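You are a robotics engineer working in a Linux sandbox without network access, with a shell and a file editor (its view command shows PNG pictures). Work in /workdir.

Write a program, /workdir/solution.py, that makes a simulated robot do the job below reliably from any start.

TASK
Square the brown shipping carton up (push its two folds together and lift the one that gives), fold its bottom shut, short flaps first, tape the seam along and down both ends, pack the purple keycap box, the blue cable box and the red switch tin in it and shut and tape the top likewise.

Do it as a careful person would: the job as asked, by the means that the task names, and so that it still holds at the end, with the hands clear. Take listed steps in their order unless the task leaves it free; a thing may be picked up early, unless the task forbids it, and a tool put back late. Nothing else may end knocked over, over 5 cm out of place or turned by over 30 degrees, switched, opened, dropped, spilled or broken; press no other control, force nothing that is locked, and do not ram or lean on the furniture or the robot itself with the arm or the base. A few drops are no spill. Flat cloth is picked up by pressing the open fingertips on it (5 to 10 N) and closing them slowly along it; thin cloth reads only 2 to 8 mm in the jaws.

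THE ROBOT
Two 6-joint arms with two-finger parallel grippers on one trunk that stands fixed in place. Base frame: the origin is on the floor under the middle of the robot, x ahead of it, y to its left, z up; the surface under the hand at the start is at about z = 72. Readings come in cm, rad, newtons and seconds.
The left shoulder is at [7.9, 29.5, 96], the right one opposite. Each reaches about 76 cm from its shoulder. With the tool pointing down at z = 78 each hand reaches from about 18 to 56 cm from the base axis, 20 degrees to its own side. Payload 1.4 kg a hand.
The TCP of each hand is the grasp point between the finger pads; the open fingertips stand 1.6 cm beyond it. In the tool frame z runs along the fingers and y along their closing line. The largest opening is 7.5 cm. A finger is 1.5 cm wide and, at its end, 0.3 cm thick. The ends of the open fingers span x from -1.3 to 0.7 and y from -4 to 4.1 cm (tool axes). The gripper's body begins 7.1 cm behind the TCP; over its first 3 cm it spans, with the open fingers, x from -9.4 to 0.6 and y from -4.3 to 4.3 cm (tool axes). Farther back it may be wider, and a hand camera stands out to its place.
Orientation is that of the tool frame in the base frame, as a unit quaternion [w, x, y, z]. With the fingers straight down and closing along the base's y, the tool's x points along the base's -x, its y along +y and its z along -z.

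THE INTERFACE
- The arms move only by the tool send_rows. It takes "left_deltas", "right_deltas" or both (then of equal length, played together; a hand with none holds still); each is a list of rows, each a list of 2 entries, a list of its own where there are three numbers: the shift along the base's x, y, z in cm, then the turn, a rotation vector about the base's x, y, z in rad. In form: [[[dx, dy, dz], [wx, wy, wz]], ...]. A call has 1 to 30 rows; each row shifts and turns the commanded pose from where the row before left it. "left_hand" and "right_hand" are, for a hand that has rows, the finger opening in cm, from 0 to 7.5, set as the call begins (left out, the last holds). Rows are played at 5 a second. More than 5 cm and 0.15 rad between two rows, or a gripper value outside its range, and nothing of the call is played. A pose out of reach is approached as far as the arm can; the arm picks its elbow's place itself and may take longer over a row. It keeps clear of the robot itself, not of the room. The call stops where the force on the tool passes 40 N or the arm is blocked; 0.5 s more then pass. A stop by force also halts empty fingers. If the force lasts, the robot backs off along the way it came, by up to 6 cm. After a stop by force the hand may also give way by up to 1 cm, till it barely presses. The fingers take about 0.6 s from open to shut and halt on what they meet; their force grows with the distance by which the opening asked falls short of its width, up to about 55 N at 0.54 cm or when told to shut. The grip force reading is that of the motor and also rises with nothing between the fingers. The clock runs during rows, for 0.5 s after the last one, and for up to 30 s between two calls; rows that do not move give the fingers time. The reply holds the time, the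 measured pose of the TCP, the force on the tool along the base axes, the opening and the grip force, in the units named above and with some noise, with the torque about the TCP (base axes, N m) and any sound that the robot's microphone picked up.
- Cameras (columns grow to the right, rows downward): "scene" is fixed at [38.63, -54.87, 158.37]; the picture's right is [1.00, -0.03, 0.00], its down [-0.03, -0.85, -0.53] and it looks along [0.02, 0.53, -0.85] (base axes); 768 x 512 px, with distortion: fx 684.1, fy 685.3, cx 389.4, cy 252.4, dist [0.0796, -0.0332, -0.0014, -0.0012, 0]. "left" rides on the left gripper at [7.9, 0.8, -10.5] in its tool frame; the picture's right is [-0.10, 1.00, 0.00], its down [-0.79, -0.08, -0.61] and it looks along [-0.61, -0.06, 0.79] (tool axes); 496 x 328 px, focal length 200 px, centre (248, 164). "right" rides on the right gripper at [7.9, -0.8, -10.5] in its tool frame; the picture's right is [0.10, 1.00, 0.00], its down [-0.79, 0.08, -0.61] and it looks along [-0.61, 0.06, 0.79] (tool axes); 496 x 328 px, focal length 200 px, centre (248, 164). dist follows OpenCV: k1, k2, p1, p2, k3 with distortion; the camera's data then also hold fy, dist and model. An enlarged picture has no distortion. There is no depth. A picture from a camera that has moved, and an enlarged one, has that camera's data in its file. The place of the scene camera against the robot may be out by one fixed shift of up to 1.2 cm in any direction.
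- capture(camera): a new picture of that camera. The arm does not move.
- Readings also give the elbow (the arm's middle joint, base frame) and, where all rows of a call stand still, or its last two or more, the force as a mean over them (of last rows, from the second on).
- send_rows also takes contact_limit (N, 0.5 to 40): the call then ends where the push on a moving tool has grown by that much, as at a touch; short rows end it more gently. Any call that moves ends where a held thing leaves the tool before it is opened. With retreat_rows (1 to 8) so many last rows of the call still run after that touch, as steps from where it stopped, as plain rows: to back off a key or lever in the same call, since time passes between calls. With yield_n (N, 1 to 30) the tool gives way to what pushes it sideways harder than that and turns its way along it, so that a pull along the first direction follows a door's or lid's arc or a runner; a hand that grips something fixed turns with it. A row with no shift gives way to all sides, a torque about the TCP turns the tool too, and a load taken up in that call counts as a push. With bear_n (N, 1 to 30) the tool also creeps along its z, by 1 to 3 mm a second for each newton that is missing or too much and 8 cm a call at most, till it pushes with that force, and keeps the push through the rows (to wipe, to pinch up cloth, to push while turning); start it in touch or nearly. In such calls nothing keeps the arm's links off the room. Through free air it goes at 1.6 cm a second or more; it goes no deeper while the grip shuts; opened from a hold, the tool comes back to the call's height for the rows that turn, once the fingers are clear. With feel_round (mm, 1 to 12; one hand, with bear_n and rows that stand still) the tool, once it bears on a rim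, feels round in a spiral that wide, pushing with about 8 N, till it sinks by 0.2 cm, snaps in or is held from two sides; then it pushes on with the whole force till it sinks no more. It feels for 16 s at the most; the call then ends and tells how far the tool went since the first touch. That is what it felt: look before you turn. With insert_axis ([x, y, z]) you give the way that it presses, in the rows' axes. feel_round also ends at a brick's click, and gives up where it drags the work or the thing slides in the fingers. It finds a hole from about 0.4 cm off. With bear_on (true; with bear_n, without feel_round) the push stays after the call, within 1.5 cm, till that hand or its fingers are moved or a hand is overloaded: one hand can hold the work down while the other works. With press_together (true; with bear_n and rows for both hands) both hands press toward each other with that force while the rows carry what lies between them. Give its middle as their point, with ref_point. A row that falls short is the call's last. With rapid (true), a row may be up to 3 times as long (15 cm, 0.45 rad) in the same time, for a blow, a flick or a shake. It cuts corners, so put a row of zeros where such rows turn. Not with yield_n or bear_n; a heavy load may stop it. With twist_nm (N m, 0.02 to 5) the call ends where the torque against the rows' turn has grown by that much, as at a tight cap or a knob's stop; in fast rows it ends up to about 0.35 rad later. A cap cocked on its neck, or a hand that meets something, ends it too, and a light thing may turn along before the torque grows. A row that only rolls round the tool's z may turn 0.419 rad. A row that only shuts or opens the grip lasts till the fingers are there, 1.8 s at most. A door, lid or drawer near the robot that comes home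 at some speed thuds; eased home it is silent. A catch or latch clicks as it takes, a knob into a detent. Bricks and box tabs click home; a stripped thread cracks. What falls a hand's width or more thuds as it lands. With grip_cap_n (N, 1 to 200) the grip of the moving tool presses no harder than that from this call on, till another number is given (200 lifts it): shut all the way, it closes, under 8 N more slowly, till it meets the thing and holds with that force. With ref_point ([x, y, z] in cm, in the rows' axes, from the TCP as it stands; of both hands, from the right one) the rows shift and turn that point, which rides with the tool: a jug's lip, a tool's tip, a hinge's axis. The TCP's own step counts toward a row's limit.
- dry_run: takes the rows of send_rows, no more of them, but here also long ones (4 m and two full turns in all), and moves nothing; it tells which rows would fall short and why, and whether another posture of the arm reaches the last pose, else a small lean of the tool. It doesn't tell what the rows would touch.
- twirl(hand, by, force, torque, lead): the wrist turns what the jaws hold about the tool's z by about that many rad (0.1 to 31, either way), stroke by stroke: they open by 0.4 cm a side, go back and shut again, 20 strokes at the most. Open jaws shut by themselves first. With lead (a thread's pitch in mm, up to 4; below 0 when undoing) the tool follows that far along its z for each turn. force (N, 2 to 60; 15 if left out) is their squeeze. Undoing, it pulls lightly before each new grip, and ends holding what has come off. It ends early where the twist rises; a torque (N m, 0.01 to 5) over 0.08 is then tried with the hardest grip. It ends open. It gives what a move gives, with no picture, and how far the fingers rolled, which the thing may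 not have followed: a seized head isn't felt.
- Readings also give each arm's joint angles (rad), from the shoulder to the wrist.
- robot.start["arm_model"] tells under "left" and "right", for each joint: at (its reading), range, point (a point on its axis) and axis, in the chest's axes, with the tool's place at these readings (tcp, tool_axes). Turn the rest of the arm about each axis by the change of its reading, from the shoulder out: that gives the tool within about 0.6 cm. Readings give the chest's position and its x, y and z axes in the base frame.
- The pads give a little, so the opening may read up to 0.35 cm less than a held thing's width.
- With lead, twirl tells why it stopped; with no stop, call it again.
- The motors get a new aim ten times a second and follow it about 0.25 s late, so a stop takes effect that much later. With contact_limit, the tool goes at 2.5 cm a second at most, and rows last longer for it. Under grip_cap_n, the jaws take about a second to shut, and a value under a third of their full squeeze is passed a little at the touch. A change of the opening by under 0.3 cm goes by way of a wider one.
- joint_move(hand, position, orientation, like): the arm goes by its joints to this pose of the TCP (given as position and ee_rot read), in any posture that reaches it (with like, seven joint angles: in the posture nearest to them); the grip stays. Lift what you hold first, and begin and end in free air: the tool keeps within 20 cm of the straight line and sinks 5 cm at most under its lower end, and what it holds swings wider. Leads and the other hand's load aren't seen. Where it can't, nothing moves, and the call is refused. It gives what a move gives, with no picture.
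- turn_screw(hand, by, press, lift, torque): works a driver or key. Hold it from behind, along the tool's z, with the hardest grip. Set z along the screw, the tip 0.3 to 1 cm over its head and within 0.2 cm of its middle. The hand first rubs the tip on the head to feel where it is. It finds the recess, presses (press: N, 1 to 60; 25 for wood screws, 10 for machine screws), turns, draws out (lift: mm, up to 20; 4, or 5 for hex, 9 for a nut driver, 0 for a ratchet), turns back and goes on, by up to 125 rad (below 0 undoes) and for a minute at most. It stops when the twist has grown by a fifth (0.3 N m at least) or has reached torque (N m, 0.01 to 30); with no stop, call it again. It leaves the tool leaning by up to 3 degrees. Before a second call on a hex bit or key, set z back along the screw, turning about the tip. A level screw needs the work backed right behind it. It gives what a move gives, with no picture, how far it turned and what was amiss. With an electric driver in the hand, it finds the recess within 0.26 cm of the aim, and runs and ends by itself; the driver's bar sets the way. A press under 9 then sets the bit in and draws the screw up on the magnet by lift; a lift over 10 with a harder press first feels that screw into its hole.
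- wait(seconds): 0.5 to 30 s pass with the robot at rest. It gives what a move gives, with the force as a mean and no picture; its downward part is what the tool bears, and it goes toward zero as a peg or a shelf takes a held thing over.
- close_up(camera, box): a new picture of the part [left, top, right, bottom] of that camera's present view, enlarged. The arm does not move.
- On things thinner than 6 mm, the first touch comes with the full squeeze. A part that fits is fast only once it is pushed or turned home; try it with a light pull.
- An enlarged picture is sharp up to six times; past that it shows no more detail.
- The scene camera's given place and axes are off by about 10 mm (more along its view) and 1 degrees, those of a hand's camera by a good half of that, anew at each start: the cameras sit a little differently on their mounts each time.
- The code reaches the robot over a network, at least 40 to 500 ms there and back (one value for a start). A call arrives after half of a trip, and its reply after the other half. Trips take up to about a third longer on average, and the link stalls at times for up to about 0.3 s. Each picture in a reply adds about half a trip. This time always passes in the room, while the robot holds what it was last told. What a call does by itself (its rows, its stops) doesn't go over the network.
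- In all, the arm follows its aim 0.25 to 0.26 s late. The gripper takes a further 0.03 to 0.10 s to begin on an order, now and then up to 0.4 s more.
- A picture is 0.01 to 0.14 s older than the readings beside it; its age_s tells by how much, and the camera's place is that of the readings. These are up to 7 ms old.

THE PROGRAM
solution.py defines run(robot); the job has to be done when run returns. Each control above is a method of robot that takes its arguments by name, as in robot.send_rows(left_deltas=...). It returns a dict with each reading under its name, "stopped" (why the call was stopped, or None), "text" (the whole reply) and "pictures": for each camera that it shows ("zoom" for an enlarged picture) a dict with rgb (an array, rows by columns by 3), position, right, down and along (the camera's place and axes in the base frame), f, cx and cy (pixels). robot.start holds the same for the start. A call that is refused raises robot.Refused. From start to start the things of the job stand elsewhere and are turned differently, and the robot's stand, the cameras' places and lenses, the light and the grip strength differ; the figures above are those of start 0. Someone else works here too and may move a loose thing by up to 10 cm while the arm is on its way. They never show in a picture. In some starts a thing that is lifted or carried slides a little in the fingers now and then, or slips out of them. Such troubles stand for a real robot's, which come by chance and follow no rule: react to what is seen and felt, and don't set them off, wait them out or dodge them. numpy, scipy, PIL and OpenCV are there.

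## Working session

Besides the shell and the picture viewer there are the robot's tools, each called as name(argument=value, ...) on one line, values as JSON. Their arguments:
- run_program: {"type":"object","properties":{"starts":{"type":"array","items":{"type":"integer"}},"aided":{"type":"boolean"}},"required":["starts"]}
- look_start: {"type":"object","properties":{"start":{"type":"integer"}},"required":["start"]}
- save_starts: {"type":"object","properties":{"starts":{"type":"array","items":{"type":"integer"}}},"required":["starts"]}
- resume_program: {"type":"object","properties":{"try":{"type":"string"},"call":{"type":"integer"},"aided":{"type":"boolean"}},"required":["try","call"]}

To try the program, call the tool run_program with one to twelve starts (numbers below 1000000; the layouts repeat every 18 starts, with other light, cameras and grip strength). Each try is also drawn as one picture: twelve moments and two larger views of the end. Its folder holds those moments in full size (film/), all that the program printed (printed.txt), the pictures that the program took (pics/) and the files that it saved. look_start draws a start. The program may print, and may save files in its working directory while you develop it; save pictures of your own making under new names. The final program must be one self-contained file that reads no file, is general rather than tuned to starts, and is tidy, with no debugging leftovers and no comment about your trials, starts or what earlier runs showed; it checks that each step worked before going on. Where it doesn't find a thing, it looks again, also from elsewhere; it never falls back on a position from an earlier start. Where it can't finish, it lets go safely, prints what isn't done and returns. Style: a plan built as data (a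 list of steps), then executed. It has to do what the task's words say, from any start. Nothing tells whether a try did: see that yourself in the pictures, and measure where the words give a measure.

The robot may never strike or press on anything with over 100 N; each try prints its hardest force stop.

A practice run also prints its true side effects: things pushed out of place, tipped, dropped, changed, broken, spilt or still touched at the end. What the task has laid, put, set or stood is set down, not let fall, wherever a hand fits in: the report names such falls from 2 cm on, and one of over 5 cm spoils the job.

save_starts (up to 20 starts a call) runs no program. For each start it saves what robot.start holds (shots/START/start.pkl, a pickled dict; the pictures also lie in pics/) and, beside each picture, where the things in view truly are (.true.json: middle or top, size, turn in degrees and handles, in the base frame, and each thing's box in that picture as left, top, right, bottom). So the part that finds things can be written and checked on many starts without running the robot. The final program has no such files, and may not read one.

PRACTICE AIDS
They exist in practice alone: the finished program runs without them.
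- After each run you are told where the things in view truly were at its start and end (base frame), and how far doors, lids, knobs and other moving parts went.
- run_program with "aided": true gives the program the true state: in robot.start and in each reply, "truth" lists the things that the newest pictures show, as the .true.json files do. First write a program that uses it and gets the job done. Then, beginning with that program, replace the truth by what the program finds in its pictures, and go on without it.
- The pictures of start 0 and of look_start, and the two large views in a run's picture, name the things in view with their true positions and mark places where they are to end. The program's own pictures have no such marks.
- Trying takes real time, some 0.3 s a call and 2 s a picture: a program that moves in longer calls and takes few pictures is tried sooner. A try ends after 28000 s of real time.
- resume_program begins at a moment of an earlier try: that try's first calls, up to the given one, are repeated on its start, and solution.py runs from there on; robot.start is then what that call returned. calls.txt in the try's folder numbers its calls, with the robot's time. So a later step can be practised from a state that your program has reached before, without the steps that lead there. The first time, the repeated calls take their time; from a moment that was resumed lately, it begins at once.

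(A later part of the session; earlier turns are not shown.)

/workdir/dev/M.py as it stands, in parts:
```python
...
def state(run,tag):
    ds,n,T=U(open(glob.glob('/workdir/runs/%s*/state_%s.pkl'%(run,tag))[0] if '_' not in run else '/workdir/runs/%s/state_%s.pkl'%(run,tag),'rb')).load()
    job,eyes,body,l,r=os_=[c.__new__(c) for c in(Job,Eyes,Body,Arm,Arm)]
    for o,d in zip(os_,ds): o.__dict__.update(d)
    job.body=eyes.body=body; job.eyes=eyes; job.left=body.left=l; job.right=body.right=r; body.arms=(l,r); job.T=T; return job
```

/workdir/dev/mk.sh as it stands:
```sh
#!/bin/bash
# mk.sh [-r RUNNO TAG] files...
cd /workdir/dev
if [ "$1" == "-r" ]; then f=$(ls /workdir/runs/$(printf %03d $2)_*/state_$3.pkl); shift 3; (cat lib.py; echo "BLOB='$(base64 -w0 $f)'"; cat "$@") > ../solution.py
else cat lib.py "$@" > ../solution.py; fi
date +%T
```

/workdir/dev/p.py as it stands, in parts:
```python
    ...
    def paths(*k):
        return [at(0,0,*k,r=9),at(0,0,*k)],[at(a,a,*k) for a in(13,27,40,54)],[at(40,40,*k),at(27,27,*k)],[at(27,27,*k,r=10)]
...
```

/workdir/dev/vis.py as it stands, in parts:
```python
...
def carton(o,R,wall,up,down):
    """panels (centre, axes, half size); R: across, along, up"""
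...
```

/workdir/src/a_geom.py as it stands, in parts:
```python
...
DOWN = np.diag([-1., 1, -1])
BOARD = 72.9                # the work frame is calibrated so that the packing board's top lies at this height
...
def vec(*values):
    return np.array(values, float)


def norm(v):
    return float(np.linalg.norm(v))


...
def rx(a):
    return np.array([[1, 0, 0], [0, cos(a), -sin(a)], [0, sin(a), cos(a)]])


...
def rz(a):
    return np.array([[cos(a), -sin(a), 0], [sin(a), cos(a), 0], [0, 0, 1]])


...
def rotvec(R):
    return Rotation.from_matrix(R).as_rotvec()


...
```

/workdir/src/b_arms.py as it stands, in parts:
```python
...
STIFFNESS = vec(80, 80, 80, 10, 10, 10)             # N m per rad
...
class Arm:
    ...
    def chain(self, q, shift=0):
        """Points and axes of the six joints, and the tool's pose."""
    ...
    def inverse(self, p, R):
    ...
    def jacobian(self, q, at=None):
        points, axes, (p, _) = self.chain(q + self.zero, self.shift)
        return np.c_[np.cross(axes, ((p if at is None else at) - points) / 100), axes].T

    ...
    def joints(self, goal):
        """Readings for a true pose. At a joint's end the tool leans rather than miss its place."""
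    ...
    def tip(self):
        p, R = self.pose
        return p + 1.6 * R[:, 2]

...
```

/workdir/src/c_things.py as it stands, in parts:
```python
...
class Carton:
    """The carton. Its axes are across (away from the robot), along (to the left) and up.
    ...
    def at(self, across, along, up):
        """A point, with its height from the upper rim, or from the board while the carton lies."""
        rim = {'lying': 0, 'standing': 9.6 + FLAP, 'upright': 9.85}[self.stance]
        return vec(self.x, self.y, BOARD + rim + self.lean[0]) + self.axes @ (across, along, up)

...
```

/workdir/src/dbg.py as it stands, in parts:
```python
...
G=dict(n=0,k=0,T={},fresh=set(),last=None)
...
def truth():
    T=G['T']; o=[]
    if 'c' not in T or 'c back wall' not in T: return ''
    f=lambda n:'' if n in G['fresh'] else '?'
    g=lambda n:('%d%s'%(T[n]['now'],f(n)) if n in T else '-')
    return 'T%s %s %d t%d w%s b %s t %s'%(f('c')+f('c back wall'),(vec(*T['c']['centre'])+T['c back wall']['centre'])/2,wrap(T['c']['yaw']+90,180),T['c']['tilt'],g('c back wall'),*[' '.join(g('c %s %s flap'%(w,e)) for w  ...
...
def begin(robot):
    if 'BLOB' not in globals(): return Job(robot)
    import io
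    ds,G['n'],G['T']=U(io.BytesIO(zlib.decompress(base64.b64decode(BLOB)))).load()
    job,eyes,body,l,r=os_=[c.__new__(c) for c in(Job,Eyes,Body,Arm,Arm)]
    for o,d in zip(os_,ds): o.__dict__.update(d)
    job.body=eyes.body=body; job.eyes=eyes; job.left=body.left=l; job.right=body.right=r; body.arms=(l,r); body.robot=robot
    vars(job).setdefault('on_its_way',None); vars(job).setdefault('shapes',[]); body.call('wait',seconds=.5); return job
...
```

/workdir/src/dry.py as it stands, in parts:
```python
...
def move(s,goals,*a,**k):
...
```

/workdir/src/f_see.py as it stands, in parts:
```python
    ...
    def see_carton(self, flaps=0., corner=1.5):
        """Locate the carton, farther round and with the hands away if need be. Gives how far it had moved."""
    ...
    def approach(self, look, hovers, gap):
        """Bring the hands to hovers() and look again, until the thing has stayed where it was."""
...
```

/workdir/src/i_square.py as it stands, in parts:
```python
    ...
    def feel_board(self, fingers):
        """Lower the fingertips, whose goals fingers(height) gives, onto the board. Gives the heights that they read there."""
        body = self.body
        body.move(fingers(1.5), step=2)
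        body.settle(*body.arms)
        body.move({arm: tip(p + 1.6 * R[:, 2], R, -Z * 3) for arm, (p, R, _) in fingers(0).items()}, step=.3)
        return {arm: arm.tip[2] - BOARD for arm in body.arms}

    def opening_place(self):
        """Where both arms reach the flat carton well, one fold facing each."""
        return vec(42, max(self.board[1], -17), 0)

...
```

```bash
cd /workdir/dev; cat M.py; cat > /tmp/a.py <<'E'
from M import *
np.set_printoptions(precision=2,suppress=True,linewidth=150)
for run in ('066_start51','066_start48','066_start45','066_start53','066_start61','066_start64','066_start38'):
    job=state(run,3)
    print(run, job.board, job.opening_place(), job.right.zero, job.left.zero)
    for cx,cy,turn in ((43,job.opening_place()[1],-7),(43,job.opening_place()[1],0),(43,job.opening_place()[1],7)):
        c=Carton(*(vec(cx,cy,turn)+rz(turn)@Y*7.5))
        ax=c.axes
        g=tip(vec(*c.at(0,-26+1.6,0)[:2],BOARD+1.3),ax@rx(-10)@DOWN,ax@Y*24)
        arm=job.right
        q=arm.joints(g); lead=arm.jacobian(q).T@g[2]/STIFFNESS
        g2=tip(vec(*c.at(0,11.5,0)[:2],BOARD),ax@rx(-48)@DOWN,ax@vec(0,-.8*24,-5))
        q2=job.left.joints(g2); lead2=job.left.jacobian(q2).T@g2[2]/STIFFNESS
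        print(' ',turn,'R q',q,'lead',lead,' L q',q2,lead2)
E
PYTHONPATH=.:$PYTHONPATH python3 /tmp/a.py; cd ..; for s in 38 45 48 49 50 52 53 57 61 62 64; do echo == $s; awk '/STEP 4/,/STEP 5/' runs/066_start$s/log.txt | grep -E '^#[0-9]+ (10|18|24|2[5-9]|3[01]) ' | cut -c1-120; done
```

```text
import runpy,json,glob,numpy as np,io,pickle
_M=runpy.run_path('/workdir/solution.py'); g=_M['run'].__globals__; globals().update({k:v for k,v in g.items() if not k.startswith('__')})
def qof(f):
    j=json.load(open(f)); s=1 if 'left' in f else -1; a=Arm('a',s)
    C=frame(vec(*j['along']),vec(*j['right'])); T=frame(vec(-.61,-.06*s,.79),vec(-.1*s,1,0)); R=C@T.T
    a.gap=7.5; return a,a.inverse(vec(*j['position'])-R@(7.9,.8*s,-10.5),R)
def state(run,tag):
    ds,n,T=U(open(glob.glob('/workdir/runs/%s*/state_%s.pkl'%(run,tag))[0] if '_' not in run else '/workdir/runs/%s/state_%s.pkl'%(run,tag),'rb')).load()
    job,eyes,body,l,r=os_=[c.__new__(c) for c in(Job,Eyes,Body,Arm,Arm)]
    for o,d in zip(os_,ds): o.__dict__.update(d)
    job.body=eyes.body=body; job.eyes=eyes; job.left=body.left=l; job.right=body.right=r; body.arms=(l,r); job.T=T; return job
066_start51 [36.69 -5.39  0.58] [42.   -5.39  0.  ] [ 0.01  0.    0.01  0.01 -0.05 -0.02] [-0.01 -0.01  0.03  0.08 -0.   -0.05]
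  -7 R q [ 0.24  0.78  1.65  0.74 -0.11  0.39] lead [ 0.1  -0.02 -0.04 -0.22  0.41  0.1 ]  L q [-0.08  1.04  1.48  0.55 -0.83  0.1 ] [-0.09  0.02  0.01 -0.01 -0.17 -0.04]
  0 R q [ 0.24  0.84  1.55  0.77 -0.12  0.27] lead [ 0.11 -0.02 -0.03 -0.15  0.42  0.1 ]  L q [-0.07  0.91  1.77  0.26 -0.83 -0.07] [-0.08  0.02  0.   -0.04 -0.16 -0.04]
  7 R q [ 0.25  0.89  1.45  0.8  -0.12  0.15] lead [ 0.12 -0.01 -0.02 -0.08  0.43  0.1 ]  L q [-0.07  0.81  2.03 -0.02 -0.81 -0.25] [-0.07  0.01 -0.01 -0.08 -0.14 -0.04]
066_start48 [ 42.77 -10.22  -3.97] [ 42.   -10.22   0.  ] [-0.01 -0.02  0.03 -0.03 -0.02  0.03] [-0.01 -0.01  0.02 -0.02  0.06  0.01]
  -7 R q [ 0.14  0.8   1.65  0.75 -0.14  0.23] lead [ 0.1  -0.02 -0.03 -0.15  0.42  0.1 ]  L q [-0.16  1.12  1.32  0.66 -0.89 -0.08] [-0.1   0.02  0.01 -0.04 -0.16 -0.04]
  0 R q [ 0.15  0.85  1.55  0.78 -0.15  0.11] lead [ 0.11 -0.01 -0.02 -0.08  0.43  0.1 ]  L q [-0.16  0.97  1.64  0.35 -0.88 -0.26] [-0.09  0.01 -0.   -0.07 -0.14 -0.04]
  7 R q [ 0.16  0.9   1.45  0.81 -0.15 -0.01] lead [ 0.12 -0.   -0.   -0.02  0.43  0.1 ]  L q [-0.17  0.86  1.91  0.06 -0.85 -0.44] [-0.08  0.01 -0.02 -0.1  -0.12 -0.04]
066_start45 [ 38.54 -16.32  -0.91] [ 42.   -16.32   0.  ] [-0.01 -0.01  0.03 -0.01  0.01 -0.05] [ 0.01  0.01  0.01 -0.    0.01  0.03]
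  -7 R q [-0.01  0.74  1.75  0.66 -0.19  0.14] lead [ 0.1  -0.01 -0.01 -0.06  0.43  0.1 ]  L q [-0.32  1.11  1.33  0.48 -0.82 -0.3 ] [-0.1   0.02 -0.   -0.07 -0.14 -0.04]
  0 R q [-0.    0.78  1.66  0.68 -0.19  0.03] lead [0.11 0.   0.   0.01 0.43 0.1 ]  L q [-0.33  0.97  1.65  0.17 -0.79 -0.49] [-0.09  0.01 -0.02 -0.1  -0.11 -0.04]
  7 R q [ 0.01  0.83  1.57  0.71 -0.18 -0.08] lead [0.11 0.01 0.01 0.07 0.43 0.1 ]  L q [-0.35  0.88  1.91 -0.12 -0.73 -0.67] [-0.07 -0.   -0.03 -0.14 -0.09 -0.04]
066_start53 [ 36.75 -13.29  -0.55] [ 42.   -13.29   0.  ] [-0.    0.   -0.    0.01 -0.01 -0.02] [ 0.01  0.    0.01  0.01  0.01 -0.03]
  -7 R q [ 0.06  0.75  1.72  0.7  -0.16  0.2 ] lead [ 0.1  -0.01 -0.02 -0.11  0.43  0.1 ]  L q [-0.25  1.11  1.33  0.56 -0.84 -0.15] [-0.1   0.02  0.   -0.05 -0.15 -0.04]
  0 R q [ 0.07  0.8   1.63  0.73 -0.17  0.09] lead [ 0.11 -0.   -0.01 -0.04  0.43  0.1 ]  L q [-0.25  0.97  1.65  0.24 -0.81 -0.34] [-0.09  0.01 -0.01 -0.09 -0.13 -0.04]
  7 R q [ 0.08  0.85  1.53  0.75 -0.17 -0.03] lead [0.12 0.   0.   0.03 0.43 0.1 ]  L q [-0.27  0.86  1.92 -0.05 -0.77 -0.52] [-0.08  0.   -0.03 -0.12 -0.1  -0.04]
066_start61 [ 40.73 -27.46  -0.84] [ 42. -17.   0.] [-0.   -0.01  0.03  0.05 -0.    0.01] [ 0.01 -0.01  0.    0.04 -0.01  0.02]
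  -7 R q [-0.03  0.7   1.8   0.59 -0.17  0.08] lead [ 0.1  -0.01 -0.01 -0.06  0.43  0.1 ]  L q [-0.32  1.09  1.36  0.46 -0.81 -0.31] [-0.1   0.02 -0.   -0.07 -0.14 -0.04]
  0 R q [-0.02  0.75  1.72  0.61 -0.17 -0.03] lead [0.11 0.   0.   0.01 0.43 0.1 ]  L q [-0.33  0.95  1.68  0.15 -0.77 -0.49] [-0.09  0.01 -0.02 -0.1  -0.11 -0.04]
  7 R q [-0.    0.79  1.63  0.63 -0.17 -0.14] lead [0.11 0.01 0.02 0.08 0.43 0.1 ]  L q [-0.36  0.84  1.94 -0.14 -0.71 -0.68] [-0.07  0.   -0.03 -0.14 -0.09 -0.04]
066_start64 [ 47.34 -13.56  -1.29] [ 42.   -13.56   0.  ] [-0.01  0.    0.03  0.    0.01 -0.04] [ 0.    0.01 -0.    0.03  0.01  0.01]
  -7 R q [ 0.05  0.74  1.75  0.65 -0.19  0.21] lead [ 0.1  -0.01 -0.02 -0.1   0.43  0.1 ]  L q [-0.26  1.09  1.38  0.49 -0.84 -0.22] [-0.1   0.02  0.   -0.06 -0.15 -0.04]
  0 R q [ 0.06  0.78  1.66  0.67 -0.19  0.09] lead [ 0.11 -0.   -0.01 -0.03  0.43  0.1 ]  L q [-0.27  0.95  1.69  0.18 -0.81 -0.4 ] [-0.09  0.01 -0.01 -0.09 -0.12 -0.04]
  7 R q [ 0.08  0.83  1.57  0.7  -0.19 -0.02] lead [0.11 0.   0.01 0.04 0.43 0.1 ]  L q [-0.29  0.85  1.96 -0.11 -0.76 -0.59] [-0.07  0.   -0.03 -0.12 -0.1  -0.04]
066_start38 [ 47.41 -15.86  -2.9 ] [ 42.   -15.86   0.  ] [-0.01 -0.01  0.04 -0.    0.01  0.01] [-0.01  0.01 -0.    0.04  0.03  0.02]
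  -7 R q [ 0.01  0.75  1.73  0.65 -0.18  0.11] lead [ 0.1  -0.01 -0.01 -0.07  0.43  0.1 ]  L q [-0.3   1.09  1.38  0.43 -0.85 -0.29] [-0.1   0.02 -0.   -0.07 -0.14 -0.04]
  0 R q [ 0.02  0.8   1.64  0.67 -0.18  0.  ] lead [ 0.11 -0.   -0.   -0.    0.43  0.1 ]  L q [-0.31  0.95  1.69  0.11 -0.82 -0.47] [-0.09  0.01 -0.02 -0.1  -0.12 -0.04]
  7 R q [ 0.03  0.85  1.55  0.7  -0.18 -0.11] lead [0.11 0.01 0.01 0.06 0.43 0.1 ]  L q [-0.33  0.85  1.95 -0.17 -0.76 -0.66] [-0.07 -0.   -0.03 -0.13 -0.09 -0.04]
== 38
#133 10 [ 0.2 11.8 -0.3] [ -0.1 -24.2   0.6] [0.8 9.7 0.3] 0.16 T [ 45.  -14.4  73.8] -3 t1 w178 b 0 0 0
#134 18 [ 0.2 11.6 -0.2] [ -0.  -23.9   1.5] [ 1.3 17.2  1.7] 0.30 T [ 45.  -14.4  74.2] -3 t2 w178 b 0 0 0
#135 24 [ 0.2 11.4 -0.2] [ -0.  -23.6   1.8] [ 1.4 22.4  0.3] 0.40 T [ 45.  -14.3  74.3] -3 t0 w172 b 0 0 0
#136 28 [ 0.1 11.3 -0.1] [ -0.  -23.5   1.8] [ 1.6 26.5 -0.2] 0.47 T [ 45.  -14.3  74.3] -3 t0 w171 b 0 0 0
== 45
#161 10 [ 0.7 11.6 -0.1] [ -0.3 -24.4  -0.1] [ 0.1 10.7  3.4] 0.18 T [ 41.5 -15.1  73.5] 2 t0 w178 b 0? 0 0
#162 18 [ 0.7 11.4 -0. ] [ -0.3 -24.    0.8] [-0.2 17.7  3.9] 0.31 T [ 41.5 -15.1  74. ] 2 t0 w174 b 0? 0 0
#163 24 [ 0.7 11.3  0.1] [ -0.3 -23.8   1. ] [-0.4 23.1  2.7] 0.42 T [ 41.5 -15.1  74.1] 2 t0 w173 b 0? 0 0
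#164 28 [ 0.6 11.3  0.1] [ -0.4 -23.6   1. ] [-0.5 26.3  2.4] 0.47 T [ 41.5 -15.   74.2] 2 t0 w173 b 0? 0 0
== 48
#117 10 [ 1.2 12.1 -0.1] [ -0.4 -24.    0.4] [ 1.2 10.2  0.7] 0.17 T [40.1 -8.  73.6] -5 t0 w178 b 0 0 0 0 
#118 18 [ 1.2 11.9 -0.1] [ -0.4 -23.7   1.2] [ 2.1 17.8  4. ] 0.31 T [40.1 -7.9 74. ] -5 t0 w174 b 0 0 0 0 
#119 24 [ 1.1 11.9 -0. ] [ -0.4 -23.5   1.4] [ 2.4 23.3  3.1] 0.41 T [40.1 -7.9 74.1] -5 t0 w173 b 0 0 0 0 
#120 28 [ 1.1 11.8 -0. ] [ -0.4 -23.4   1.5] [ 2.6 26.9  2.3] 0.47 T [40.1 -7.9 74.2] -5 t0 w173 b 0 0 0 0 
== 49
#147 10 [ 0.5 11.9 -0.1] [ -0.5 -24.8  -0.2] [ 0.1 11.6  4.3] 0.19 T [ 41.4 -16.8  73.5] 2 t0 w178 b 0 0 0 
#148 18 [ 0.5 11.7  0. ] [ -0.5 -24.5   0.7] [-0.6 19.1  4.8] 0.33 T [ 41.4 -16.8  74. ] 2 t0 w174 b 0 0 0 
#149 24 [ 0.4 11.7  0. ] [ -0.5 -24.3   1.1] [-0.8 24.3  2.7] 0.43 T [ 41.4 -16.8  74.2] 2 t0 w172 b 0 0 0 
#150 27 [ 0.4 11.6  0.1] [ -0.5 -24.2   1.1] [-0.9 26.9  2.3] 0.48 T [ 41.4 -16.8  74.2] 2 t0 w172 b 0 0 0 
== 50
#151 10 [ 0.4 11.7 -0.6] [ -0.1 -24.6  -0. ] [-0.8 10.8  3.6] 0.18 T [ 40.5 -15.6  73.6] 5 t0 w178 b 0? 0 0
#152 18 [ 0.5 11.6 -0.5] [ -0.1 -24.3   0.9] [-1.3 18.2  3.7] 0.31 T [ 40.5 -15.4  74. ] 5 t0 w174 b 0? 0 0
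#153 24 [ 0.5 11.5 -0.4] [ -0.1 -24.1   1.3] [-1.8 23.5  1.7] 0.42 T [ 40.5 -15.4  74.2] 5 t0 w172 b 0? 0 0
#154 27 [ 0.5 11.5 -0.4] [ -0.1 -24.    1.5] [-2.  26.5  0.5] 0.48 T [ 40.5 -15.4  74.3] 5 t0 w171 b 0? 0 0
== 52
#157 10 [ 1.2 11.6 -0.2] [ -0.7 -24.7  -0.2] [-0.2 11.   1.1] 0.19 T [ 40.6 -15.9  73.5] 2 t0 w178 b 0? 0 0
#158 18 [ 1.2 11.5 -0.1] [ -1.  -24.4   0.5] [-0.5 18.5  2.7] 0.33 T [ 40.5 -15.9  73.9] 2 t0 w175 b 0? 0 0
#159 24 [ 1.2 11.4 -0. ] [ -1.  -24.1   0.6] [-0.8 23.9  2. ] 0.43 T [ 40.5 -15.9  73.9] 2 t0 w174 b 0? 0 0
#160 27 [ 1.2 11.4  0. ] [ -1.  -24.    0.7] [-1.1 26.6  1.3] 0.48 T [ 40.5 -15.9  74. ] 1 t0 w174 b 0? 0 0
== 53
#152 10 [ 0.4 11.7 -0.3] [ -0.7 -24.3  -0.2] [-0.3  9.7  0.5] 0.17 T [ 41.1 -11.2  73.6] 3 t0 w178 b 0 0 0 
#153 18 [ 0.4 11.6 -0.3] [ -0.5 -24.    0.5] [-0.4 17.6  3.8] 0.30 T [ 41.2 -11.2  73.9] 3 t0 w175 b 0 0 0 
#154 24 [ 0.4 11.5 -0.2] [ -0.5 -23.8   0.8] [-0.8 23.   2.3] 0.41 T [ 41.2 -11.2  74.1] 3 t0 w173 b 0 0 0 
#155 28 [ 0.4 11.4 -0.2] [ -0.5 -23.6   1. ] [-1.  26.7  1.2] 0.47 T [ 41.2 -11.2  74.2] 3 t0 w173 b 0 0 0 
== 57
#146 10 [ 1.  11.7 -0.4] [ -0.6 -24.2   0.1] [0.9 9.9 3.5] 0.15 T [ 43.6 -16.6  73.5] -3 t0 w178 b 0 0 0
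#147 18 [ 0.9 11.5 -0.3] [ -0.9 -23.8   0.7] [ 1.6 17.3  5.6] 0.29 T [ 43.5 -16.6  73.8] -4 t1 w178 b 0 0 0
#148 24 [ 1.  11.4 -0.2] [ -0.9 -23.5   0.9] [ 1.7 22.4  3.4] 0.39 T [ 43.5 -16.4  73.9] -4 t0 w174 b 0 0 0
#149 29 [ 1.1 11.4 -0.2] [ -0.9 -23.2   1.1] [ 1.8 26.5  2.5] 0.47 T [ 43.5 -16.4  74.1] -4 t0 w173 b 0 0 0
== 61
#146 10 [ 0.3 11.8 -0.7] [ -0.4 -23.8  -0.2] [-0.3  9.1  2. ] 0.15 T [ 41.8 -14.8  73.5] 1 t0 w178 b 0 0 0 
#147 18 [ 0.3 11.7 -0.7] [ -0.5 -23.5   0.5] [-0.6 16.7  3.8] 0.29 T [ 41.8 -14.8  73.9] 1 t1 w178 b 0 0 0 
#148 24 [ 0.3 11.6 -0.6] [ -0.5 -23.2   0.6] [-1.  22.2  3.6] 0.39 T [ 41.7 -14.8  73.9] 1 t0 w175 b 0 0 0 
#149 29 [ 0.3 11.5 -0.6] [ -0.5 -23.1   0.6] [-1.3 26.9  3.3] 0.47 T [ 41.7 -14.8  73.9] 1 t0 w174 b 0 0 0 
== 62
#147 10 [ 0.5 11.8 -0.8] [ -0.4 -23.7  -0.1] [-0.   9.4  2.3] 0.16 T [ 41.6 -15.1  73.5] 2 t0 w178 b 0 0 0 
#148 18 [ 0.5 11.6 -0.7] [ -0.6 -23.4   0.5] [-0.2 16.9  4. ] 0.30 T [ 41.5 -15.1  73.8] 1 t1 w178 b 0 0 0 
#149 24 [ 0.5 11.5 -0.7] [ -0.6 -23.1   0.6] [-0.5 22.2  3.2] 0.40 T [ 41.5 -15.1  73.9] 1 t0 w175 b 0 0 0 
#150 29 [ 0.4 11.5 -0.7] [ -0.6 -22.9   0.8] [-0.7 26.3  2.2] 0.47 T [ 41.5 -15.1  74. ] 1 t0 w174 b 0 0 0 
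== 64
#120 10 [ 0.7 11.8 -0.2] [  0.2 -24.2   0.2] [ 0.8 10.7  1.3] 0.18 T [ 44.9 -12.4  73.7] -2 t1 w178 b 0? 0 
#121 18 [ 0.7 11.6 -0.1] [  0.2 -23.8   0.9] [ 1.1 17.9  3.9] 0.32 T [ 44.9 -12.4  74. ] -2 t0 w174 b 0? 0 
#122 24 [ 0.7 11.5 -0.1] [  0.2 -23.6   0.9] [ 1.1 23.3  3.5] 0.42 T [ 44.9 -12.4  74. ] -2 t0 w174 b 0? 0 
#123 27 [ 0.7 11.4 -0. ] [  0.2 -23.4   1.1] [ 1.3 26.3  2.7] 0.48 T [ 44.9 -12.4  74.1] -2 t0 w173 b 0? 0 
```

```bash
cd /workdir; ls runs/066_start51 | head -40; head -c 1500 runs/066_start51/printed.txt; cat src/dbg.py; cat src/tail.py; cat src/mk.sh
```

```text
calls.txt
film
film.png
log.txt
pics
printed.txt
solution.py
state_0.pkl
state_1.pkl
state_2.pkl
state_3.pkl
v001_survey.jpg
v002_survey.jpg
v003_survey.jpg
v004_survey.jpg
v005_fail65.jpg
v006_fail65.jpg
v007_fail65.jpg
v008_c77.jpg
v009_c77.jpg
v010_c77.jpg
v011_c77.jpg
v012_c152.jpg
v013_c157.jpg
v014_c157.jpg
v015_c157.jpg
v016_fail165.jpg
v017_fail165.jpg
v018_fail165.jpg
v019_c179.jpg
v020_c179.jpg
v021_c179.jpg
v022_c179.jpg
v023_c179.jpg
v024_c179.jpg
v025_c179.jpg
v026_c179.jpg
v027_c179.jpg
v028_c179.jpg
v029_c179.jpg
2:135 3:151 clock None T [44.1  0.5 73.8] -8 t0 w176 b 0 0 0 0? t 0 0 0 0
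#65 stopped in row 5 (left hand): the held thing left the tool; the commanded pose is now the  [('make_room', 1303), ('set_aside', 1284), ('pick', 1242)]
#165 stopped in row 5 (right hand): the arm was blocked; the commanded pose is now the measured [('square', 1478), ('break_open', 1465), ('squeeze', 1442)]
#193 stopped in row 5 (right hand): the arm was blocked; the commanded pose is now the measured [('square', 1478), ('break_open', 1465), ('squeeze', 1442)]
#221 stopped in row 5 (right hand): the arm was blocked; the commanded pose is now the measured [('square', 1478), ('break_open', 1465), ('squeeze', 1442)]
FAIL #224 RuntimeError('too many troubles') [('run', 2098), ('steps', 2093), ('attempt', 1998), ('DEBUG_TROUBLE', 2083)] T [44.1  0.5 73.8] -8 t0 w176 b 0 0 0 0? t 0 0 0 0
import pickle, base64, time, zlib
from PIL import Image
np.set_printoptions(precision=1,suppress=True,linewidth=190)
G=dict(n=0,k=0,T={},fresh=set(),last=None)
def DEBUG_FIT(pics,uv,sup,kinds): G['last']=(pics,uv,sup,kinds)
def overlay():
    pics,uvs,sup,kinds=G['last']; out=[]; k=0
    for pic,uv in zip(pics,uvs):
        im=(pic.rgb*(.65+.35*pic.free[...,None])).astype('uint8')
        for p in np.clip(uv,-99,9999):
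            cv2.circle(im,tuple(np.rint(p*4).astype(int).tolist()),int(im.shape[1]/100),((0,255,0) if kinds[k] else (0,255,255)) if sup[k]>.4 else ((255,0,0) if kinds[k] else (255,0,255)),-1,shift=2); k+=1
        out.append(im)
    return out
def keep(name,*ims):
    for im in ims or overlay():
        G['k']+=1; Image.fromarray(getattr(im,'rgb',im)).save('v%03d_%s.jpg'%(G['k'],name),quality=90)
def DEBUG_CAL(job,fit,pics):
    say('cal',len(pics),'%.2f'%fit.share,fit.x[:6],fit.x[13:19],fit.x[28:34],truth()[:28])
_call=Body.call
def call(self,name,**k):
    G['n']+=1; r=_call(self,name,**k); G['r']=r
    if 'truth' in r:
        G['fresh']=set()
        for t in r['truth']:
            n=t['name'].replace('brown shipping carton','c'); G['T'][n]=t; G['fresh'].add(n)
    if name=='send_rows':
        extra=[l for l in r['text'].split('\n') if not l.startswith(('clock','left_','right_','chest','stops so far','left joints allow','right joints allow','heard: rip'))]
        if extra: print('  [%d]'%G['n'],' | '.join(extra)[:300])
    return r
Body.call=call
def truth():
    T=G['T']; o=[]
    if 'c' not in T or 'c back wall' not in T: return ''
    f=lambda n:'' if n in G['fresh'] else '?'
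    g=lambda n:('%d%s'%(T[n]['now'],f(n)) if n in T else '-')
    return 'T%s %s %d t%d w%s b %s t %s'%(f('c')+f('c back wall'),(vec(*T['c']['centre'])+T['c back wall']['centre'])/2,wrap(T['c']['yaw']+90,180),T['c']['tilt'],g('c back wall'),*[' '.join(g('c %s %s flap'%(w,e)) for w in('right','back','left','front')) for e in('bottom','top')])
def say(*a): print('#%d'%G['n'],*a)
def st(arm,tag=''): say(tag,arm.name[0],arm.pose[0],'err',arm.pose[0]-arm.want[0],np.degrees(rotvec(arm.pose[1]@arm.want[1].T)).round(0),'felt',arm.felt(arm.tip),'gap',arm.gap)
def flat(o): return {k:v for k,v in o.__dict__.items() if k not in('body','eyes','left','right','robot','arms')}
class P(pickle.Pickler):
    def persistent_id(s,o): return o.__name__ if isinstance(o,type) and globals().get(o.__name__) is o else None
class U(pickle.Unpickler):
    def persistent_load(s,n): return globals()[n]
def dump(name,o):
    with open(name,'wb') as f: P(f).dump(o)
def save(job,tag):
    ov=job.eyes.overview; ov.rgb=ov.chroma=ov.free=None; ov.light=np.zeros(ov.light.shape,'uint8')
    dump('state_%s.pkl'%tag,([flat(o) for o in(job,job.eyes,job.body,job.left,job.right)],G['n'],G['T'])); say('SAVED',tag,'%ds'%time.process_time())
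def begin(robot):
    if 'BLOB' not in globals(): return Job(robot)
    import io
    ds,G['n'],G['T']=U(io.BytesIO(zlib.decompress(base64.b64decode(BLOB)))).load()
    job,eyes,body,l,r=os_=[c.__new__(c) for c in(Job,Eyes,Body,Arm,Arm)]
    for o,d in zip(os_,ds): o.__dict__.update(d)
    job.body=eyes.body=body; job.eyes=eyes; job.left=body.left=l; job.right=body.right=r; body.arms=(l,r); body.robot=robot
    vars(job).setdefault('on_its_way',None); vars(job).setdefault('shapes',[]); body.call('wait',seconds=.5); return job
def DEBUG_SPOT(thing,fit):
    t=G['T'].get(thing.name,G['T'].get('red '+thing.name,{}))
    if fit is None: say('spot',thing.name,'none'); return
    bad=fit.share<.75 or (t and norm(fit.x[:2]-vec(*t['centre'][:2])-(rz(t['yaw'])[:2,:2]@(3.25,.78) if 'gun' in thing.name else 0))>1.1)
    if bad or G.get('v'): say('spot',thing.name[:4],fit.x,'%.2f'%fit.share,fit.count,t.get('centre'),t.get('yaw')); keep(thing.name[:4])
def DEBUG_CARTON(c,fit,pics):
    say('see',c.centre,'%d w%d'%(c.turn,c.corner),c.flaps.round(),'%.2f'%fit.share,fit.count,truth()); keep('c%d'%G['n'])
def DEBUG_TROUBLE(job):
    import traceback,sys
    e=sys.exc_info()[1]; G.setdefault('tr',[]).append('#%d %s %s'%(G['n'],str(e)[:90],[(f.name,f.lineno) for f in traceback.extract_tb(e.__traceback__)[1:4]]))
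    say('TROUBLE',G['tr'][-1],truth()); keep('fail%d'%G['n'],job.eyes.scene(vec(42,-10,BOARD),90),*map(job.eyes.hand,job.body.arms))
    if len(G['tr'])>=G.get('max',5): raise RuntimeError('too many troubles')
def steps(robot,first=0,last=99):
    import builtins,io
    log=open('log.txt','w'); real=builtins.print
    globals()['print']=lambda *a,**k:real(*a,file=log,flush=True)
    marks=[]
    try:
        job=G['job']=begin(robot)
        for i,step in list(enumerate(PLAN))[first:last+1]:
            say('STEP',i,step[0])
            if not attempt(job,*step): real('GAVE UP',i,step[0]); break
            save(job,str(i)); marks.append('%d:%d'%(i,G['n']))
    finally:
        globals()['print']=real; real(*marks[-2:],'clock',G['r'].get('clock'),truth()); [real(t) for t in G.get('tr',[])]
_run=run
def run(robot):
    import traceback
    try: _run(robot)
    except Exception as e:
        print('FAIL #%d'%G['n'],repr(e),[(f.name,f.lineno) for f in traceback.extract_tb(e.__traceback__)[1:]],truth())
        if robot: keep('fail',*[robot.capture(camera=c)['pictures'][c]['rgb'] for c in('scene','left','right')])
#!/bin/bash
# mk.sh [-r RUNDIR TAG] test.py   (dev build)
cd /workdir/src
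B=""
if [ "$1" == "-r" ]; then f=$(ls /workdir/runs/$2/state_$3.pkl /workdir/runs/$2_*/state_$3.pkl 2>/dev/null); shift 3; B="BLOB='$(python3 -c "import zlib,base64;print(base64.b64encode(zlib.compress(open('$f','rb').read())).decode())")'"; fi
(cat [a-z]_*.py dbg.py; echo "$B"; cat "$@" tail.py) > ../solution.py
python3 -m py_compile ../solution.py; date +%T
```

```bash
cd /workdir/src; cat > t2.py <<'E'
def run(robot):
    job=begin(robot); self=job
    np.set_printoptions(precision=2,suppress=True,linewidth=190)
    body,left,right=job.body,job.left,job.right
    def stop(up, push=(0, 0, 0)):
        axes = self.carton.axes
        return tip(vec(*self.carton.at(0, 11.5, 0)[:2], BOARD + up), axes @ rx(-48) @ DOWN, axes @ push)
    def pusher(out, up, force=0):
        axes = self.carton.axes
        return tip(vec(*self.carton.at(0, -26 - out, 0)[:2], BOARD + up), axes @ rx(-10) @ DOWN, axes @ Y * force)
    self.see_carton()
    self.approach(self.see_carton, lambda: {left: stop(7), right: pusher(1.5, 7)}, 0)
    floor = self.feel_board(lambda up: {left: stop(up), right: pusher(1.5, up)})
    body.move({left: stop(floor[left], -Z * 4)})
    body.move({right: [pusher(1.5, floor[right] + .4), pusher(-1.6, floor[right] + .4, 4)]}, step=.5)
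    for force,up in (10,.4),(18,1.3),(20,1.3),(22,1.3),(23,1.3),(24,1.3),(26,1.3),(28,1.3):
        try:
            c0=right.command
            body.move({left: stop(floor[left], (0, -.8 * force, -5)), right: pusher(-1.6, floor[right] + up, force)},step=.5, hold=2)
        except Trouble as e:
            print(G['r']['text']); break
        print(force,right.lag,'%.2f %.2f'%(norm(right.command[0]-right.chain(right.read)[2][0]),norm(rotvec(right.command[1]@right.chain(right.read)[2][1].T))),G['r']['right_wrist_force'],G['r']['right_joint angles'],truth()[:36])
E
./mk.sh -r 066_start51 3 t2.py
```

```text
08:58:00
```

resume_program(try="runs/066_start51", call=151, aided=true)

```text
start 51: the program ran to its end; ended at 357 s after 19 calls; force stops 0; side effects: oc work board is still touched; order carton is still touched; order carton back is still touched; picture: runs/067_start51/film.png
truly, at the start (base frame, cm): purple keycap box middle [24.3, 26.3, 74.4], turned -11.0 degrees; brown shipping carton inside top [40.0, 2.7, 80.7], turned -97.0 degrees; blue cable box middle [23.3, 9.6, 74.7], turned -172.0 degrees; red switch tin middle [43.3, 25.2, 75.0], turned -83.0 degrees; brown shipping carton back bottom flap middle [33.7, -11.6, 74.0], turned to 0.0 degrees (shut 90.0, open 0.0); brown shipping carton right bottom flap middle [33.7, -14.7, 73.3], turned to -0.0 degrees (shut 90.0, open 0.0); packing board middle [37.0, -5.0, 72.4], turned -89.0 degrees; brown shipping carton front bottom flap middle [35.6, 3.3, 73.1], turned to 0.0 degrees (shut 90.0, open 0.0); brown shipping carton left bottom flap middle [36.4, 6.2, 73.7], turned to 0.0 degrees (shut 90.0, open 0.0); brown shipping carton back wall middle [42.3, -12.7,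 74.0], turned to 178.0 degrees (shut 90.0, open 0.0); brown shipping carton right wall middle [41.9, -15.7, 73.3], turned to 2.0 degrees (shut 90.0, open 0.0); brown shipping carton left wall middle [44.6, 5.1, 73.7], turned to 2.0 degrees (shut 90.0, open 0.0); brown shipping carton back top flap middle [50.8, -13.8, 74.0], turned to 0.0 degrees (shut 90.0, open 0.0); brown shipping carton right top flap middle [50.1, -16.8, 73.3], turned to -0.0 degrees (shut 90.0, open 0.0); brown shipping carton front top flap middle [52.8, 1.0, 73.1], turned to 0.0 degrees (shut 90.0, open 0.0); brown shipping carton left top flap middle [52.8, 4.1, 73.7], turned to 0.0 degrees (shut 90.0, open 0.0)
truly, at the end (base frame, cm): brown shipping carton middle [44.6, 3.6, 73.2], turned -97.0 degrees; brown shipping carton inside top [40.3, 4.2, 80.8], turned -97.0 degrees; blue cable box middle [26.8, 39.6, 73.8], turned -89.0 degrees; brown shipping carton right wall middle [42.2, -14.2, 73.8], turned to 5.1 degrees (shut 90.0, open 0.0); brown shipping carton left wall middle [45.0, 6.7, 74.2], turned to 5.1 degrees (shut 90.0, open 0.0); brown shipping carton right top flap middle [50.4, -15.3, 73.9], turned to -0.0 degrees (shut 90.0, open 0.0); brown shipping carton back wall middle [42.6, -11.2, 74.9], turned to 174.9 degrees (shut 90.0, open 0.0); brown shipping carton left top flap middle [53.2, 5.6, 74.3], turned to 0.0 degrees (shut 90.0, open 0.0); brown shipping carton right bottom flap middle [34.1, -13.1, 73.7], turned to 0.3 degrees (shut 90.0, open 0.0); brown shipping carton left bottom flap middle [36.8, 7.7, 74.1], turned to -0.0 degrees (shut 90.0, open 0.0); brown shipping carton back top flap middle [51.2, -12.3, 74.9], turned to 0.0 degrees (shut 90.0, open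 0.0); brown shipping carton front top flap middle [53.2, 2.5, 73.2], turned to 0.0 degrees (shut 90.0, open 0.0); brown shipping carton back bottom flap middle [34.1, -10.1, 74.8], turned to 0.0 degrees (shut 90.0, open 0.0); brown shipping carton front bottom flap middle [36.0, 4.8, 73.1], turned to 0.5 degrees (shut 90.0, open 0.0); red tape gun middle [38.6, -39.9, 75.8], turned 45.0 degrees; packing board middle [37.0, -5.0, 72.4], turned -89.0 degrees
truly, parts that move: brown shipping carton back bottom flap turns from 90 (shut) to 0 (open) degrees: 0 at the start, 0 to 0 on the way, 0 at the end; brown shipping carton right bottom flap turns from 90 (shut) to 0 (open) degrees: -0 at the start, -0 to 0.3 on the way, 0.3 at the end; brown shipping carton front bottom flap turns from 90 (shut) to 0 (open) degrees: 0 at the start, 0 to 0.5 on the way, 0.5 at the end; brown shipping carton left bottom flap turns from 90 (shut) to 0 (open) degrees: 0 at the start, 0 to 0 on the way, -0 at the end; brown shipping carton back wall turns from 90 (shut) to 0 (open) degrees: 178 at the start, 174.9 to 178 on the way, 174.9 at the end; brown shipping carton right wall turns from 90 (shut) to 0 (open) degrees: 2 at the start, 2 to 5.1 on the way, 5.1 at the end; brown shipping carton left wall turns from 90 (shut) to 0 (open) degrees: 2 at the start, 2 to 5.1 on the way, 5.1 at the end; brown shipping carton back top flap turns from 90 (shut) to 0 (open) degrees: 0 at the start, 0 to 0 on the way, 0 at the end
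#153 see [43.04 -5.52 73.52] -7 w177 [ 0. -0. -0.  0.] 0.98 48 T? [43.25 -5.3  73.55] -7 t0 w178 b 0 0 0? 0? t 0 0 0? 0?
#158 see [42.95 -5.54 73.49] -7 w178 [ 0. -0. -0.  0.] 0.95 158 T [43.25 -5.3  73.55] -7 t0 w178 b 0 0 0 0? t 0 0 0 0
10 [ 0.06 -0.02 -0.   -0.09  0.13  0.05] 5.33 0.18 [-5.6, -11.3, 2.8] [0.23, 0.819, 0.0, 1.648, 0.705, 1.658, 0.398] T [43.25 -4.   73.55] -8 t0 w178 b 0
18 [ 0.08 -0.07 -0.02 -0.14  0.26  0.08] 10.26 0.35 [0.3, -16.3, -2.0] [0.236, 0.792, 0.0, 1.646, 0.705, 1.653, 0.4] T [43.5  -3.85 73.9 ] -7 t1 w178 b 0
20 [ 0.09 -0.07 -0.02 -0.16  0.3   0.09] 11.32 0.39 [-1.4, -17.5, -1.1] [0.236, 0.791, 0.0, 1.646, 0.705, 1.651, 0.401] T [43.55 -3.85 73.9 ] -7 t1 w178 b 0
22 [ 0.1  -0.07 -0.03 -0.18  0.33  0.1 ] 12.36 0.43 [-0.5, -20.3, -1.4] [0.237, 0.789, 0.0, 1.644, 0.703, 1.649, 0.401] T [43.55 -3.8  74.  ] -7 t1 w178 b 0
23 [ 0.1  -0.07 -0.03 -0.19  0.34  0.1 ] 12.86 0.45 [-0.7, -19.1, -0.8] [0.237, 0.789, 0.0, 1.644, 0.703, 1.648, 0.401] T [43.55 -3.8  74.  ] -7 t1 w178 b 0
24 [ 0.11 -0.07 -0.03 -0.19  0.36  0.11] 13.33 0.47 [-2.8, -21.4, -2.0] [0.237, 0.789, 0.0, 1.644, 0.703, 1.646, 0.401] T [43.55 -3.75 74.  ] -7 t1 w178 b 0
  [170] stopped in row 3 (right hand): the arm was blocked; the commanded pose is now the measured one
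clock: 357.1
left_position: [46.62, 14.86, 73.64]
left_ee_rot: [0.04, 0.095, 0.908, -0.406]
left_wrist_force: [1.2, 3.6, 2.4]
left_mean force: [-0.27, 20.01, 6.27]
left_ft_torque: [0.04, -0.02, -0.06]
left_finger_gap: 0.0
left_grasp_force: 10.9
left_joint angles: [0.075, 1.065, 0.0, 1.435, 0.567, 0.731, -0.099]
left_elbow: [31.0, 28.08, 108.79]
right_position: [42.06, -21.38, 75.71]
right_ee_rot: [0.012, 0.083, 0.995, -0.044]
right_wrist_force: [-0.4, -2.4, -0.3]
right_mean force: [-1.87, -22.48, -1.29]
right_ft_torque: [0.01, -0.01, 0.03]
right_finger_gap: 0.0
right_grasp_force: 43.5
right_joint angles: [0.23, 0.791, 0.0, 1.644, 0.71, 1.662, 0.396]
right_elbow: [26.2, -25.31, 114.61]
left joints allow a turn about the tool's z of: [1.92, -2.094]
right joints allow a turn about the tool's z of: [1.571, -2.618]
chest position: [-0.01, -0.01, 96.0]
chest axes: [[1.0, 0.0001, 0.0], [-0.0001, 1.0, 0.0], [0.0, 0.0, 1.0]]
stops so far: 1
stopped in row 3 (right hand): the arm was blocked; the commanded pose is now the measured one
```

```bash
cd /workdir/dev; cat > /tmp/a.py <<'E'
from M import *
np.set_printoptions(precision=2,suppress=True,linewidth=150)
for run,(cx,cy,turn),F in (('066_start51',(43.5,-3.9,-7),[2.7,17.3,5]),('066_start48',(40.1,-7.9,-5),[2.6,26.9,2.3]),('066_start57',(43.5,-16.4,-4),[1.8,26.5,2.5]),('066_start64',(44.9,-12.4,-2),[1.3,26.3,2.7])):
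    job=state(run,3)
    c=Carton(*(vec(cx,cy,turn)+rz(turn)@Y*7.5)); ax=c.axes
    g=tip(vec(*c.at(0,-25,0)[:2],BOARD+1.3),ax@rx(-10)@DOWN,vec(*F))
    arm=job.right
    q=arm.joints(g); lead=arm.jacobian(q).T@g[2]/STIFFNESS
    a,b=arm.chain(q)[2],arm.chain(q+lead)[2]
    print(run,lead,norm(a[0]-b[0]),norm(rotvec(b[1]@a[1].T)))
E
PYTHONPATH=.:$PYTHONPATH python3 /tmp/a.py
```

```text
066_start51 [ 0.07 -0.04 -0.05 -0.15  0.28  0.07] 10.332600354779915 0.37515375590701383
066_start48 [ 0.11 -0.03 -0.04 -0.18  0.47  0.12] 13.843362375457938 0.5306669552642607
066_start57 [ 0.11 -0.01 -0.01 -0.    0.47  0.11] 12.37921024957824 0.4799446863959588
066_start64 [ 0.12 -0.02 -0.02 -0.06  0.46  0.11] 13.27757361385062 0.48044242449887303
```

```bash
cd /workdir/src; cat > t2.py <<'E'
def run(robot):
    job=begin(robot); self=job
    np.set_printoptions(precision=2,suppress=True,linewidth=190)
    body,left,right=job.body,job.left,job.right
    def stop(up, push=(0, 0, 0)):
        axes = self.carton.axes
        return tip(vec(*self.carton.at(0, 11.5, 0)[:2], BOARD + up), axes @ rx(-48) @ DOWN, axes @ push)
    def pusher(out, up, force=0, M=(0,0,0)):
        axes = self.carton.axes
        p,R,w=tip(vec(*self.carton.at(0, -26 - out, 0)[:2], BOARD + up), axes @ rx(-10) @ DOWN, axes @ Y * force)
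        return p,R,w+np.r_[0,0,0,M]
    self.see_carton()
    self.approach(self.see_carton, lambda: {left: stop(7), right: pusher(1.5, 7)}, 0)
    floor = self.feel_board(lambda up: {left: stop(up), right: pusher(1.5, up)})
    body.move({left: stop(floor[left], -Z * 4)})
    body.move({right: [pusher(1.5, floor[right] + .4), pusher(-1.6, floor[right] + .4, 4)]}, step=.5)
    def trial(name,seq,hold=2):
        last=None
        for force,M in seq:
            rd=right.read.copy(); cmd=[None]
            real=body.play
            def play(paths,*a,**k):
                cmd[0]=paths[right][-1]; return real(paths,*a,**k)
            body.play=play
            try:
                body.move({left: stop(floor[left], (0, -.8 * force, -5)), right: pusher(-1.6, floor[right] + .4, force, M)},step=.5, hold=hold); ok=True; rd=right.read
            except Trouble as e: ok=False; msg=str(e)[:60]
            del body.play
            c=cmd[0]; m=right.chain(rd)[2]
            line=(force,M,right.inverse(*c)-rd,c[0]-m[0],'%.2f %.3f'%(norm(c[0]-m[0]),norm(rotvec(c[1]@m[1].T))))
            if not ok: print(name,'last',*last or ()); print(name,'BLOCK',*line,msg); break
            last=line
        else: print(name,'none',*last)
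        body.move({left: stop(floor[left], (0, -4, -5)), right: pusher(-1.6, floor[right] + .4, 5)},step=.5)
    trial('plain',[(f,(0,0,0)) for f in (10,18,21,22,23,24,25,26,27,28,29,30,31)])
    trial('long',[(f,(0,0,0)) for f in (10,18,20,21,22,23,24,25,26,27,28,29,30,31)],hold=12)
    trial('My+',[(f,(0,.5,0)) for f in (10,18,21,22,23,24,25,26,27,28,29,30,31)])
    trial('nohold',[(f,(0,0,0)) for f in (10,18,21,22,23,24,25,26,27,28,29,30,31)],hold=0)
    print(truth())
E
./mk.sh -r 066_start51 3 t2.py
```

```text
09:09:06
```

resume_program(try="runs/066_start51", call=151, aided=true)

```text
start 51: the program ran to its end; ended at 455 s after 65 calls; force stops 0; side effects: oc work board is still touched; order carton is still touched; order carton back is still touched; picture: runs/068_start51/film.png
truly, at the start (base frame, cm): purple keycap box middle [24.3, 26.3, 74.4], turned -11.0 degrees; brown shipping carton inside top [40.0, 2.7, 80.7], turned -97.0 degrees; blue cable box middle [23.3, 9.6, 74.7], turned -172.0 degrees; red switch tin middle [43.3, 25.2, 75.0], turned -83.0 degrees; brown shipping carton back bottom flap middle [33.7, -11.6, 74.0], turned to 0.0 degrees (shut 90.0, open 0.0); brown shipping carton right bottom flap middle [33.7, -14.7, 73.3], turned to -0.0 degrees (shut 90.0, open 0.0); packing board middle [37.0, -5.0, 72.4], turned -89.0 degrees; brown shipping carton front bottom flap middle [35.6, 3.3, 73.1], turned to 0.0 degrees (shut 90.0, open 0.0); brown shipping carton left bottom flap middle [36.4, 6.2, 73.7], turned to 0.0 degrees (shut 90.0, open 0.0); brown shipping carton back wall middle [42.3, -12.7, 74.0], turned to 178.0 degrees (shut 90.0, open 0.0); brown shipping carton right wall middle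 [41.9, -15.7, 73.3], turned to 2.0 degrees (shut 90.0, open 0.0); brown shipping carton left wall middle [44.6, 5.1, 73.7], turned to 2.0 degrees (shut 90.0, open 0.0); brown shipping carton back top flap middle [50.8, -13.8, 74.0], turned to 0.0 degrees (shut 90.0, open 0.0); brown shipping carton right top flap middle [50.1, -16.8, 73.3], turned to -0.0 degrees (shut 90.0, open 0.0); brown shipping carton front top flap middle [52.8, 1.0, 73.1], turned to 0.0 degrees (shut 90.0, open 0.0); brown shipping carton left top flap middle [52.8, 4.1, 73.7], turned to 0.0 degrees (shut 90.0, open 0.0)
truly, at the end (base frame, cm): brown shipping carton middle [44.2, 3.5, 73.1], turned -98.0 degrees; brown shipping carton inside top [40.0, 4.1, 80.7], turned -98.0 degrees; blue cable box middle [26.8, 39.6, 73.8], turned -89.0 degrees; brown shipping carton right wall middle [41.7, -14.3, 73.3], turned to 2.0 degrees (shut 90.0, open 0.0); brown shipping carton left wall middle [44.6, 6.5, 73.7], turned to 2.0 degrees (shut 90.0, open 0.0); brown shipping carton back wall middle [42.1, -11.3, 74.0], turned to 178.0 degrees (shut 90.0, open 0.0); brown shipping carton right top flap middle [49.8, -15.5, 73.3], turned to -0.0 degrees (shut 90.0, open 0.0); brown shipping carton left top flap middle [52.8, 5.3, 73.7], turned to 0.0 degrees (shut 90.0, open 0.0); brown shipping carton right bottom flap middle [33.5, -13.2, 73.3], turned to -0.0 degrees (shut 90.0, open 0.0); brown shipping carton left bottom flap middle [36.4, 7.6, 73.7], turned to 0.0 degrees (shut 90.0, open 0.0); brown shipping carton back top flap middle [50.7, -12.5, 74.0], turned to 0.0 degrees (shut 90.0, open 0.0); brown shipping carton front top flap middle [52.7, 2.3, 73.1], turned to 0.0 degrees (shut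 90.0, open 0.0); brown shipping carton back bottom flap middle [33.6, -10.1, 74.0], turned to 0.0 degrees (shut 90.0, open 0.0); brown shipping carton front bottom flap middle [35.6, 4.7, 73.1], turned to 0.0 degrees (shut 90.0, open 0.0); red tape gun middle [38.6, -39.9, 75.8], turned 45.0 degrees; packing board middle [37.0, -5.0, 72.4], turned -89.0 degrees
truly, parts that move: brown shipping carton back bottom flap turns from 90 (shut) to 0 (open) degrees: 0 at the start, 0 to 0 on the way, 0 at the end; brown shipping carton right bottom flap turns from 90 (shut) to 0 (open) degrees: -0 at the start, -0 to -0 on the way, -0 at the end; brown shipping carton front bottom flap turns from 90 (shut) to 0 (open) degrees: 0 at the start, 0 to 0 on the way, 0 at the end; brown shipping carton left bottom flap turns from 90 (shut) to 0 (open) degrees: 0 at the start, 0 to 0 on the way, 0 at the end; brown shipping carton back wall turns from 90 (shut) to 0 (open) degrees: 178 at the start, 177.9 to 178 on the way, 178 at the end; brown shipping carton right wall turns from 90 (shut) to 0 (open) degrees: 2 at the start, 2 to 2.1 on the way, 2 at the end; brown shipping carton left wall turns from 90 (shut) to 0 (open) degrees: 2 at the start, 2 to 2.1 on the way, 2 at the end; brown shipping carton back top flap turns from 90 (shut) to 0 (open) degrees: 0 at the start, 0 to 0 on the way, 0 at the end
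#153 see [43.04 -5.52 73.52] -7 w177 [ 0. -0. -0.  0.] 0.98 48 T? [43.25 -5.3  73.55] -7 t0 w178 b 0 0 0? 0? t 0 0 0? 0?
#158 see [42.95 -5.54 73.5 ] -7 w178 [ 0. -0. -0.  0.] 0.95 165 T [43.25 -5.3  73.55] -7 t0 w178 b 0 0 0 0 t 0 0 0 0
plain none 31 (0, 0, 0) [ 0.13 -0.04 -0.03 -0.28  0.47  0.14] [ 3.3  15.03  4.61] 16.07 0.590
long none 31 (0, 0, 0) [ 0.13 -0.05 -0.02 -0.28  0.47  0.13] [ 3.17 14.79  4.59] 15.81 0.584
  [205] stopped in row 3 (right hand): the arm was blocked; the commanded pose is now the measured one
My+ last 30 (0, 0.5, 0) [ 0.12 -0.04 -0.02 -0.25  0.46  0.11] [ 2.43 14.04  3.85] 14.76 0.552
My+ BLOCK 31 (0, 0.5, 0) [ 0.13 -0.04 -0.02 -0.25  0.48  0.12] [ 2.48 14.53  4.11] 15.30 0.573 stopped in row 3 (right hand): the arm was blocked; the comm
  [215] stopped in row 1 (right hand): the arm was blocked; the commanded pose is now the measured one
nohold last 26 (0, 0, 0) [ 0.1  -0.04 -0.04 -0.23  0.39  0.09] [ 3.64 12.32  3.64] 13.35 0.501
nohold BLOCK 27 (0, 0, 0) [ 0.1  -0.04 -0.04 -0.24  0.41  0.09] [ 3.71 12.83  3.88] 13.90 0.522 stopped in row 1 (right hand): the arm was blocked; the comm
T [43.15 -3.9  73.55] -8 t0 w178 b 0 0 0 0 t 0 0 0 0
```

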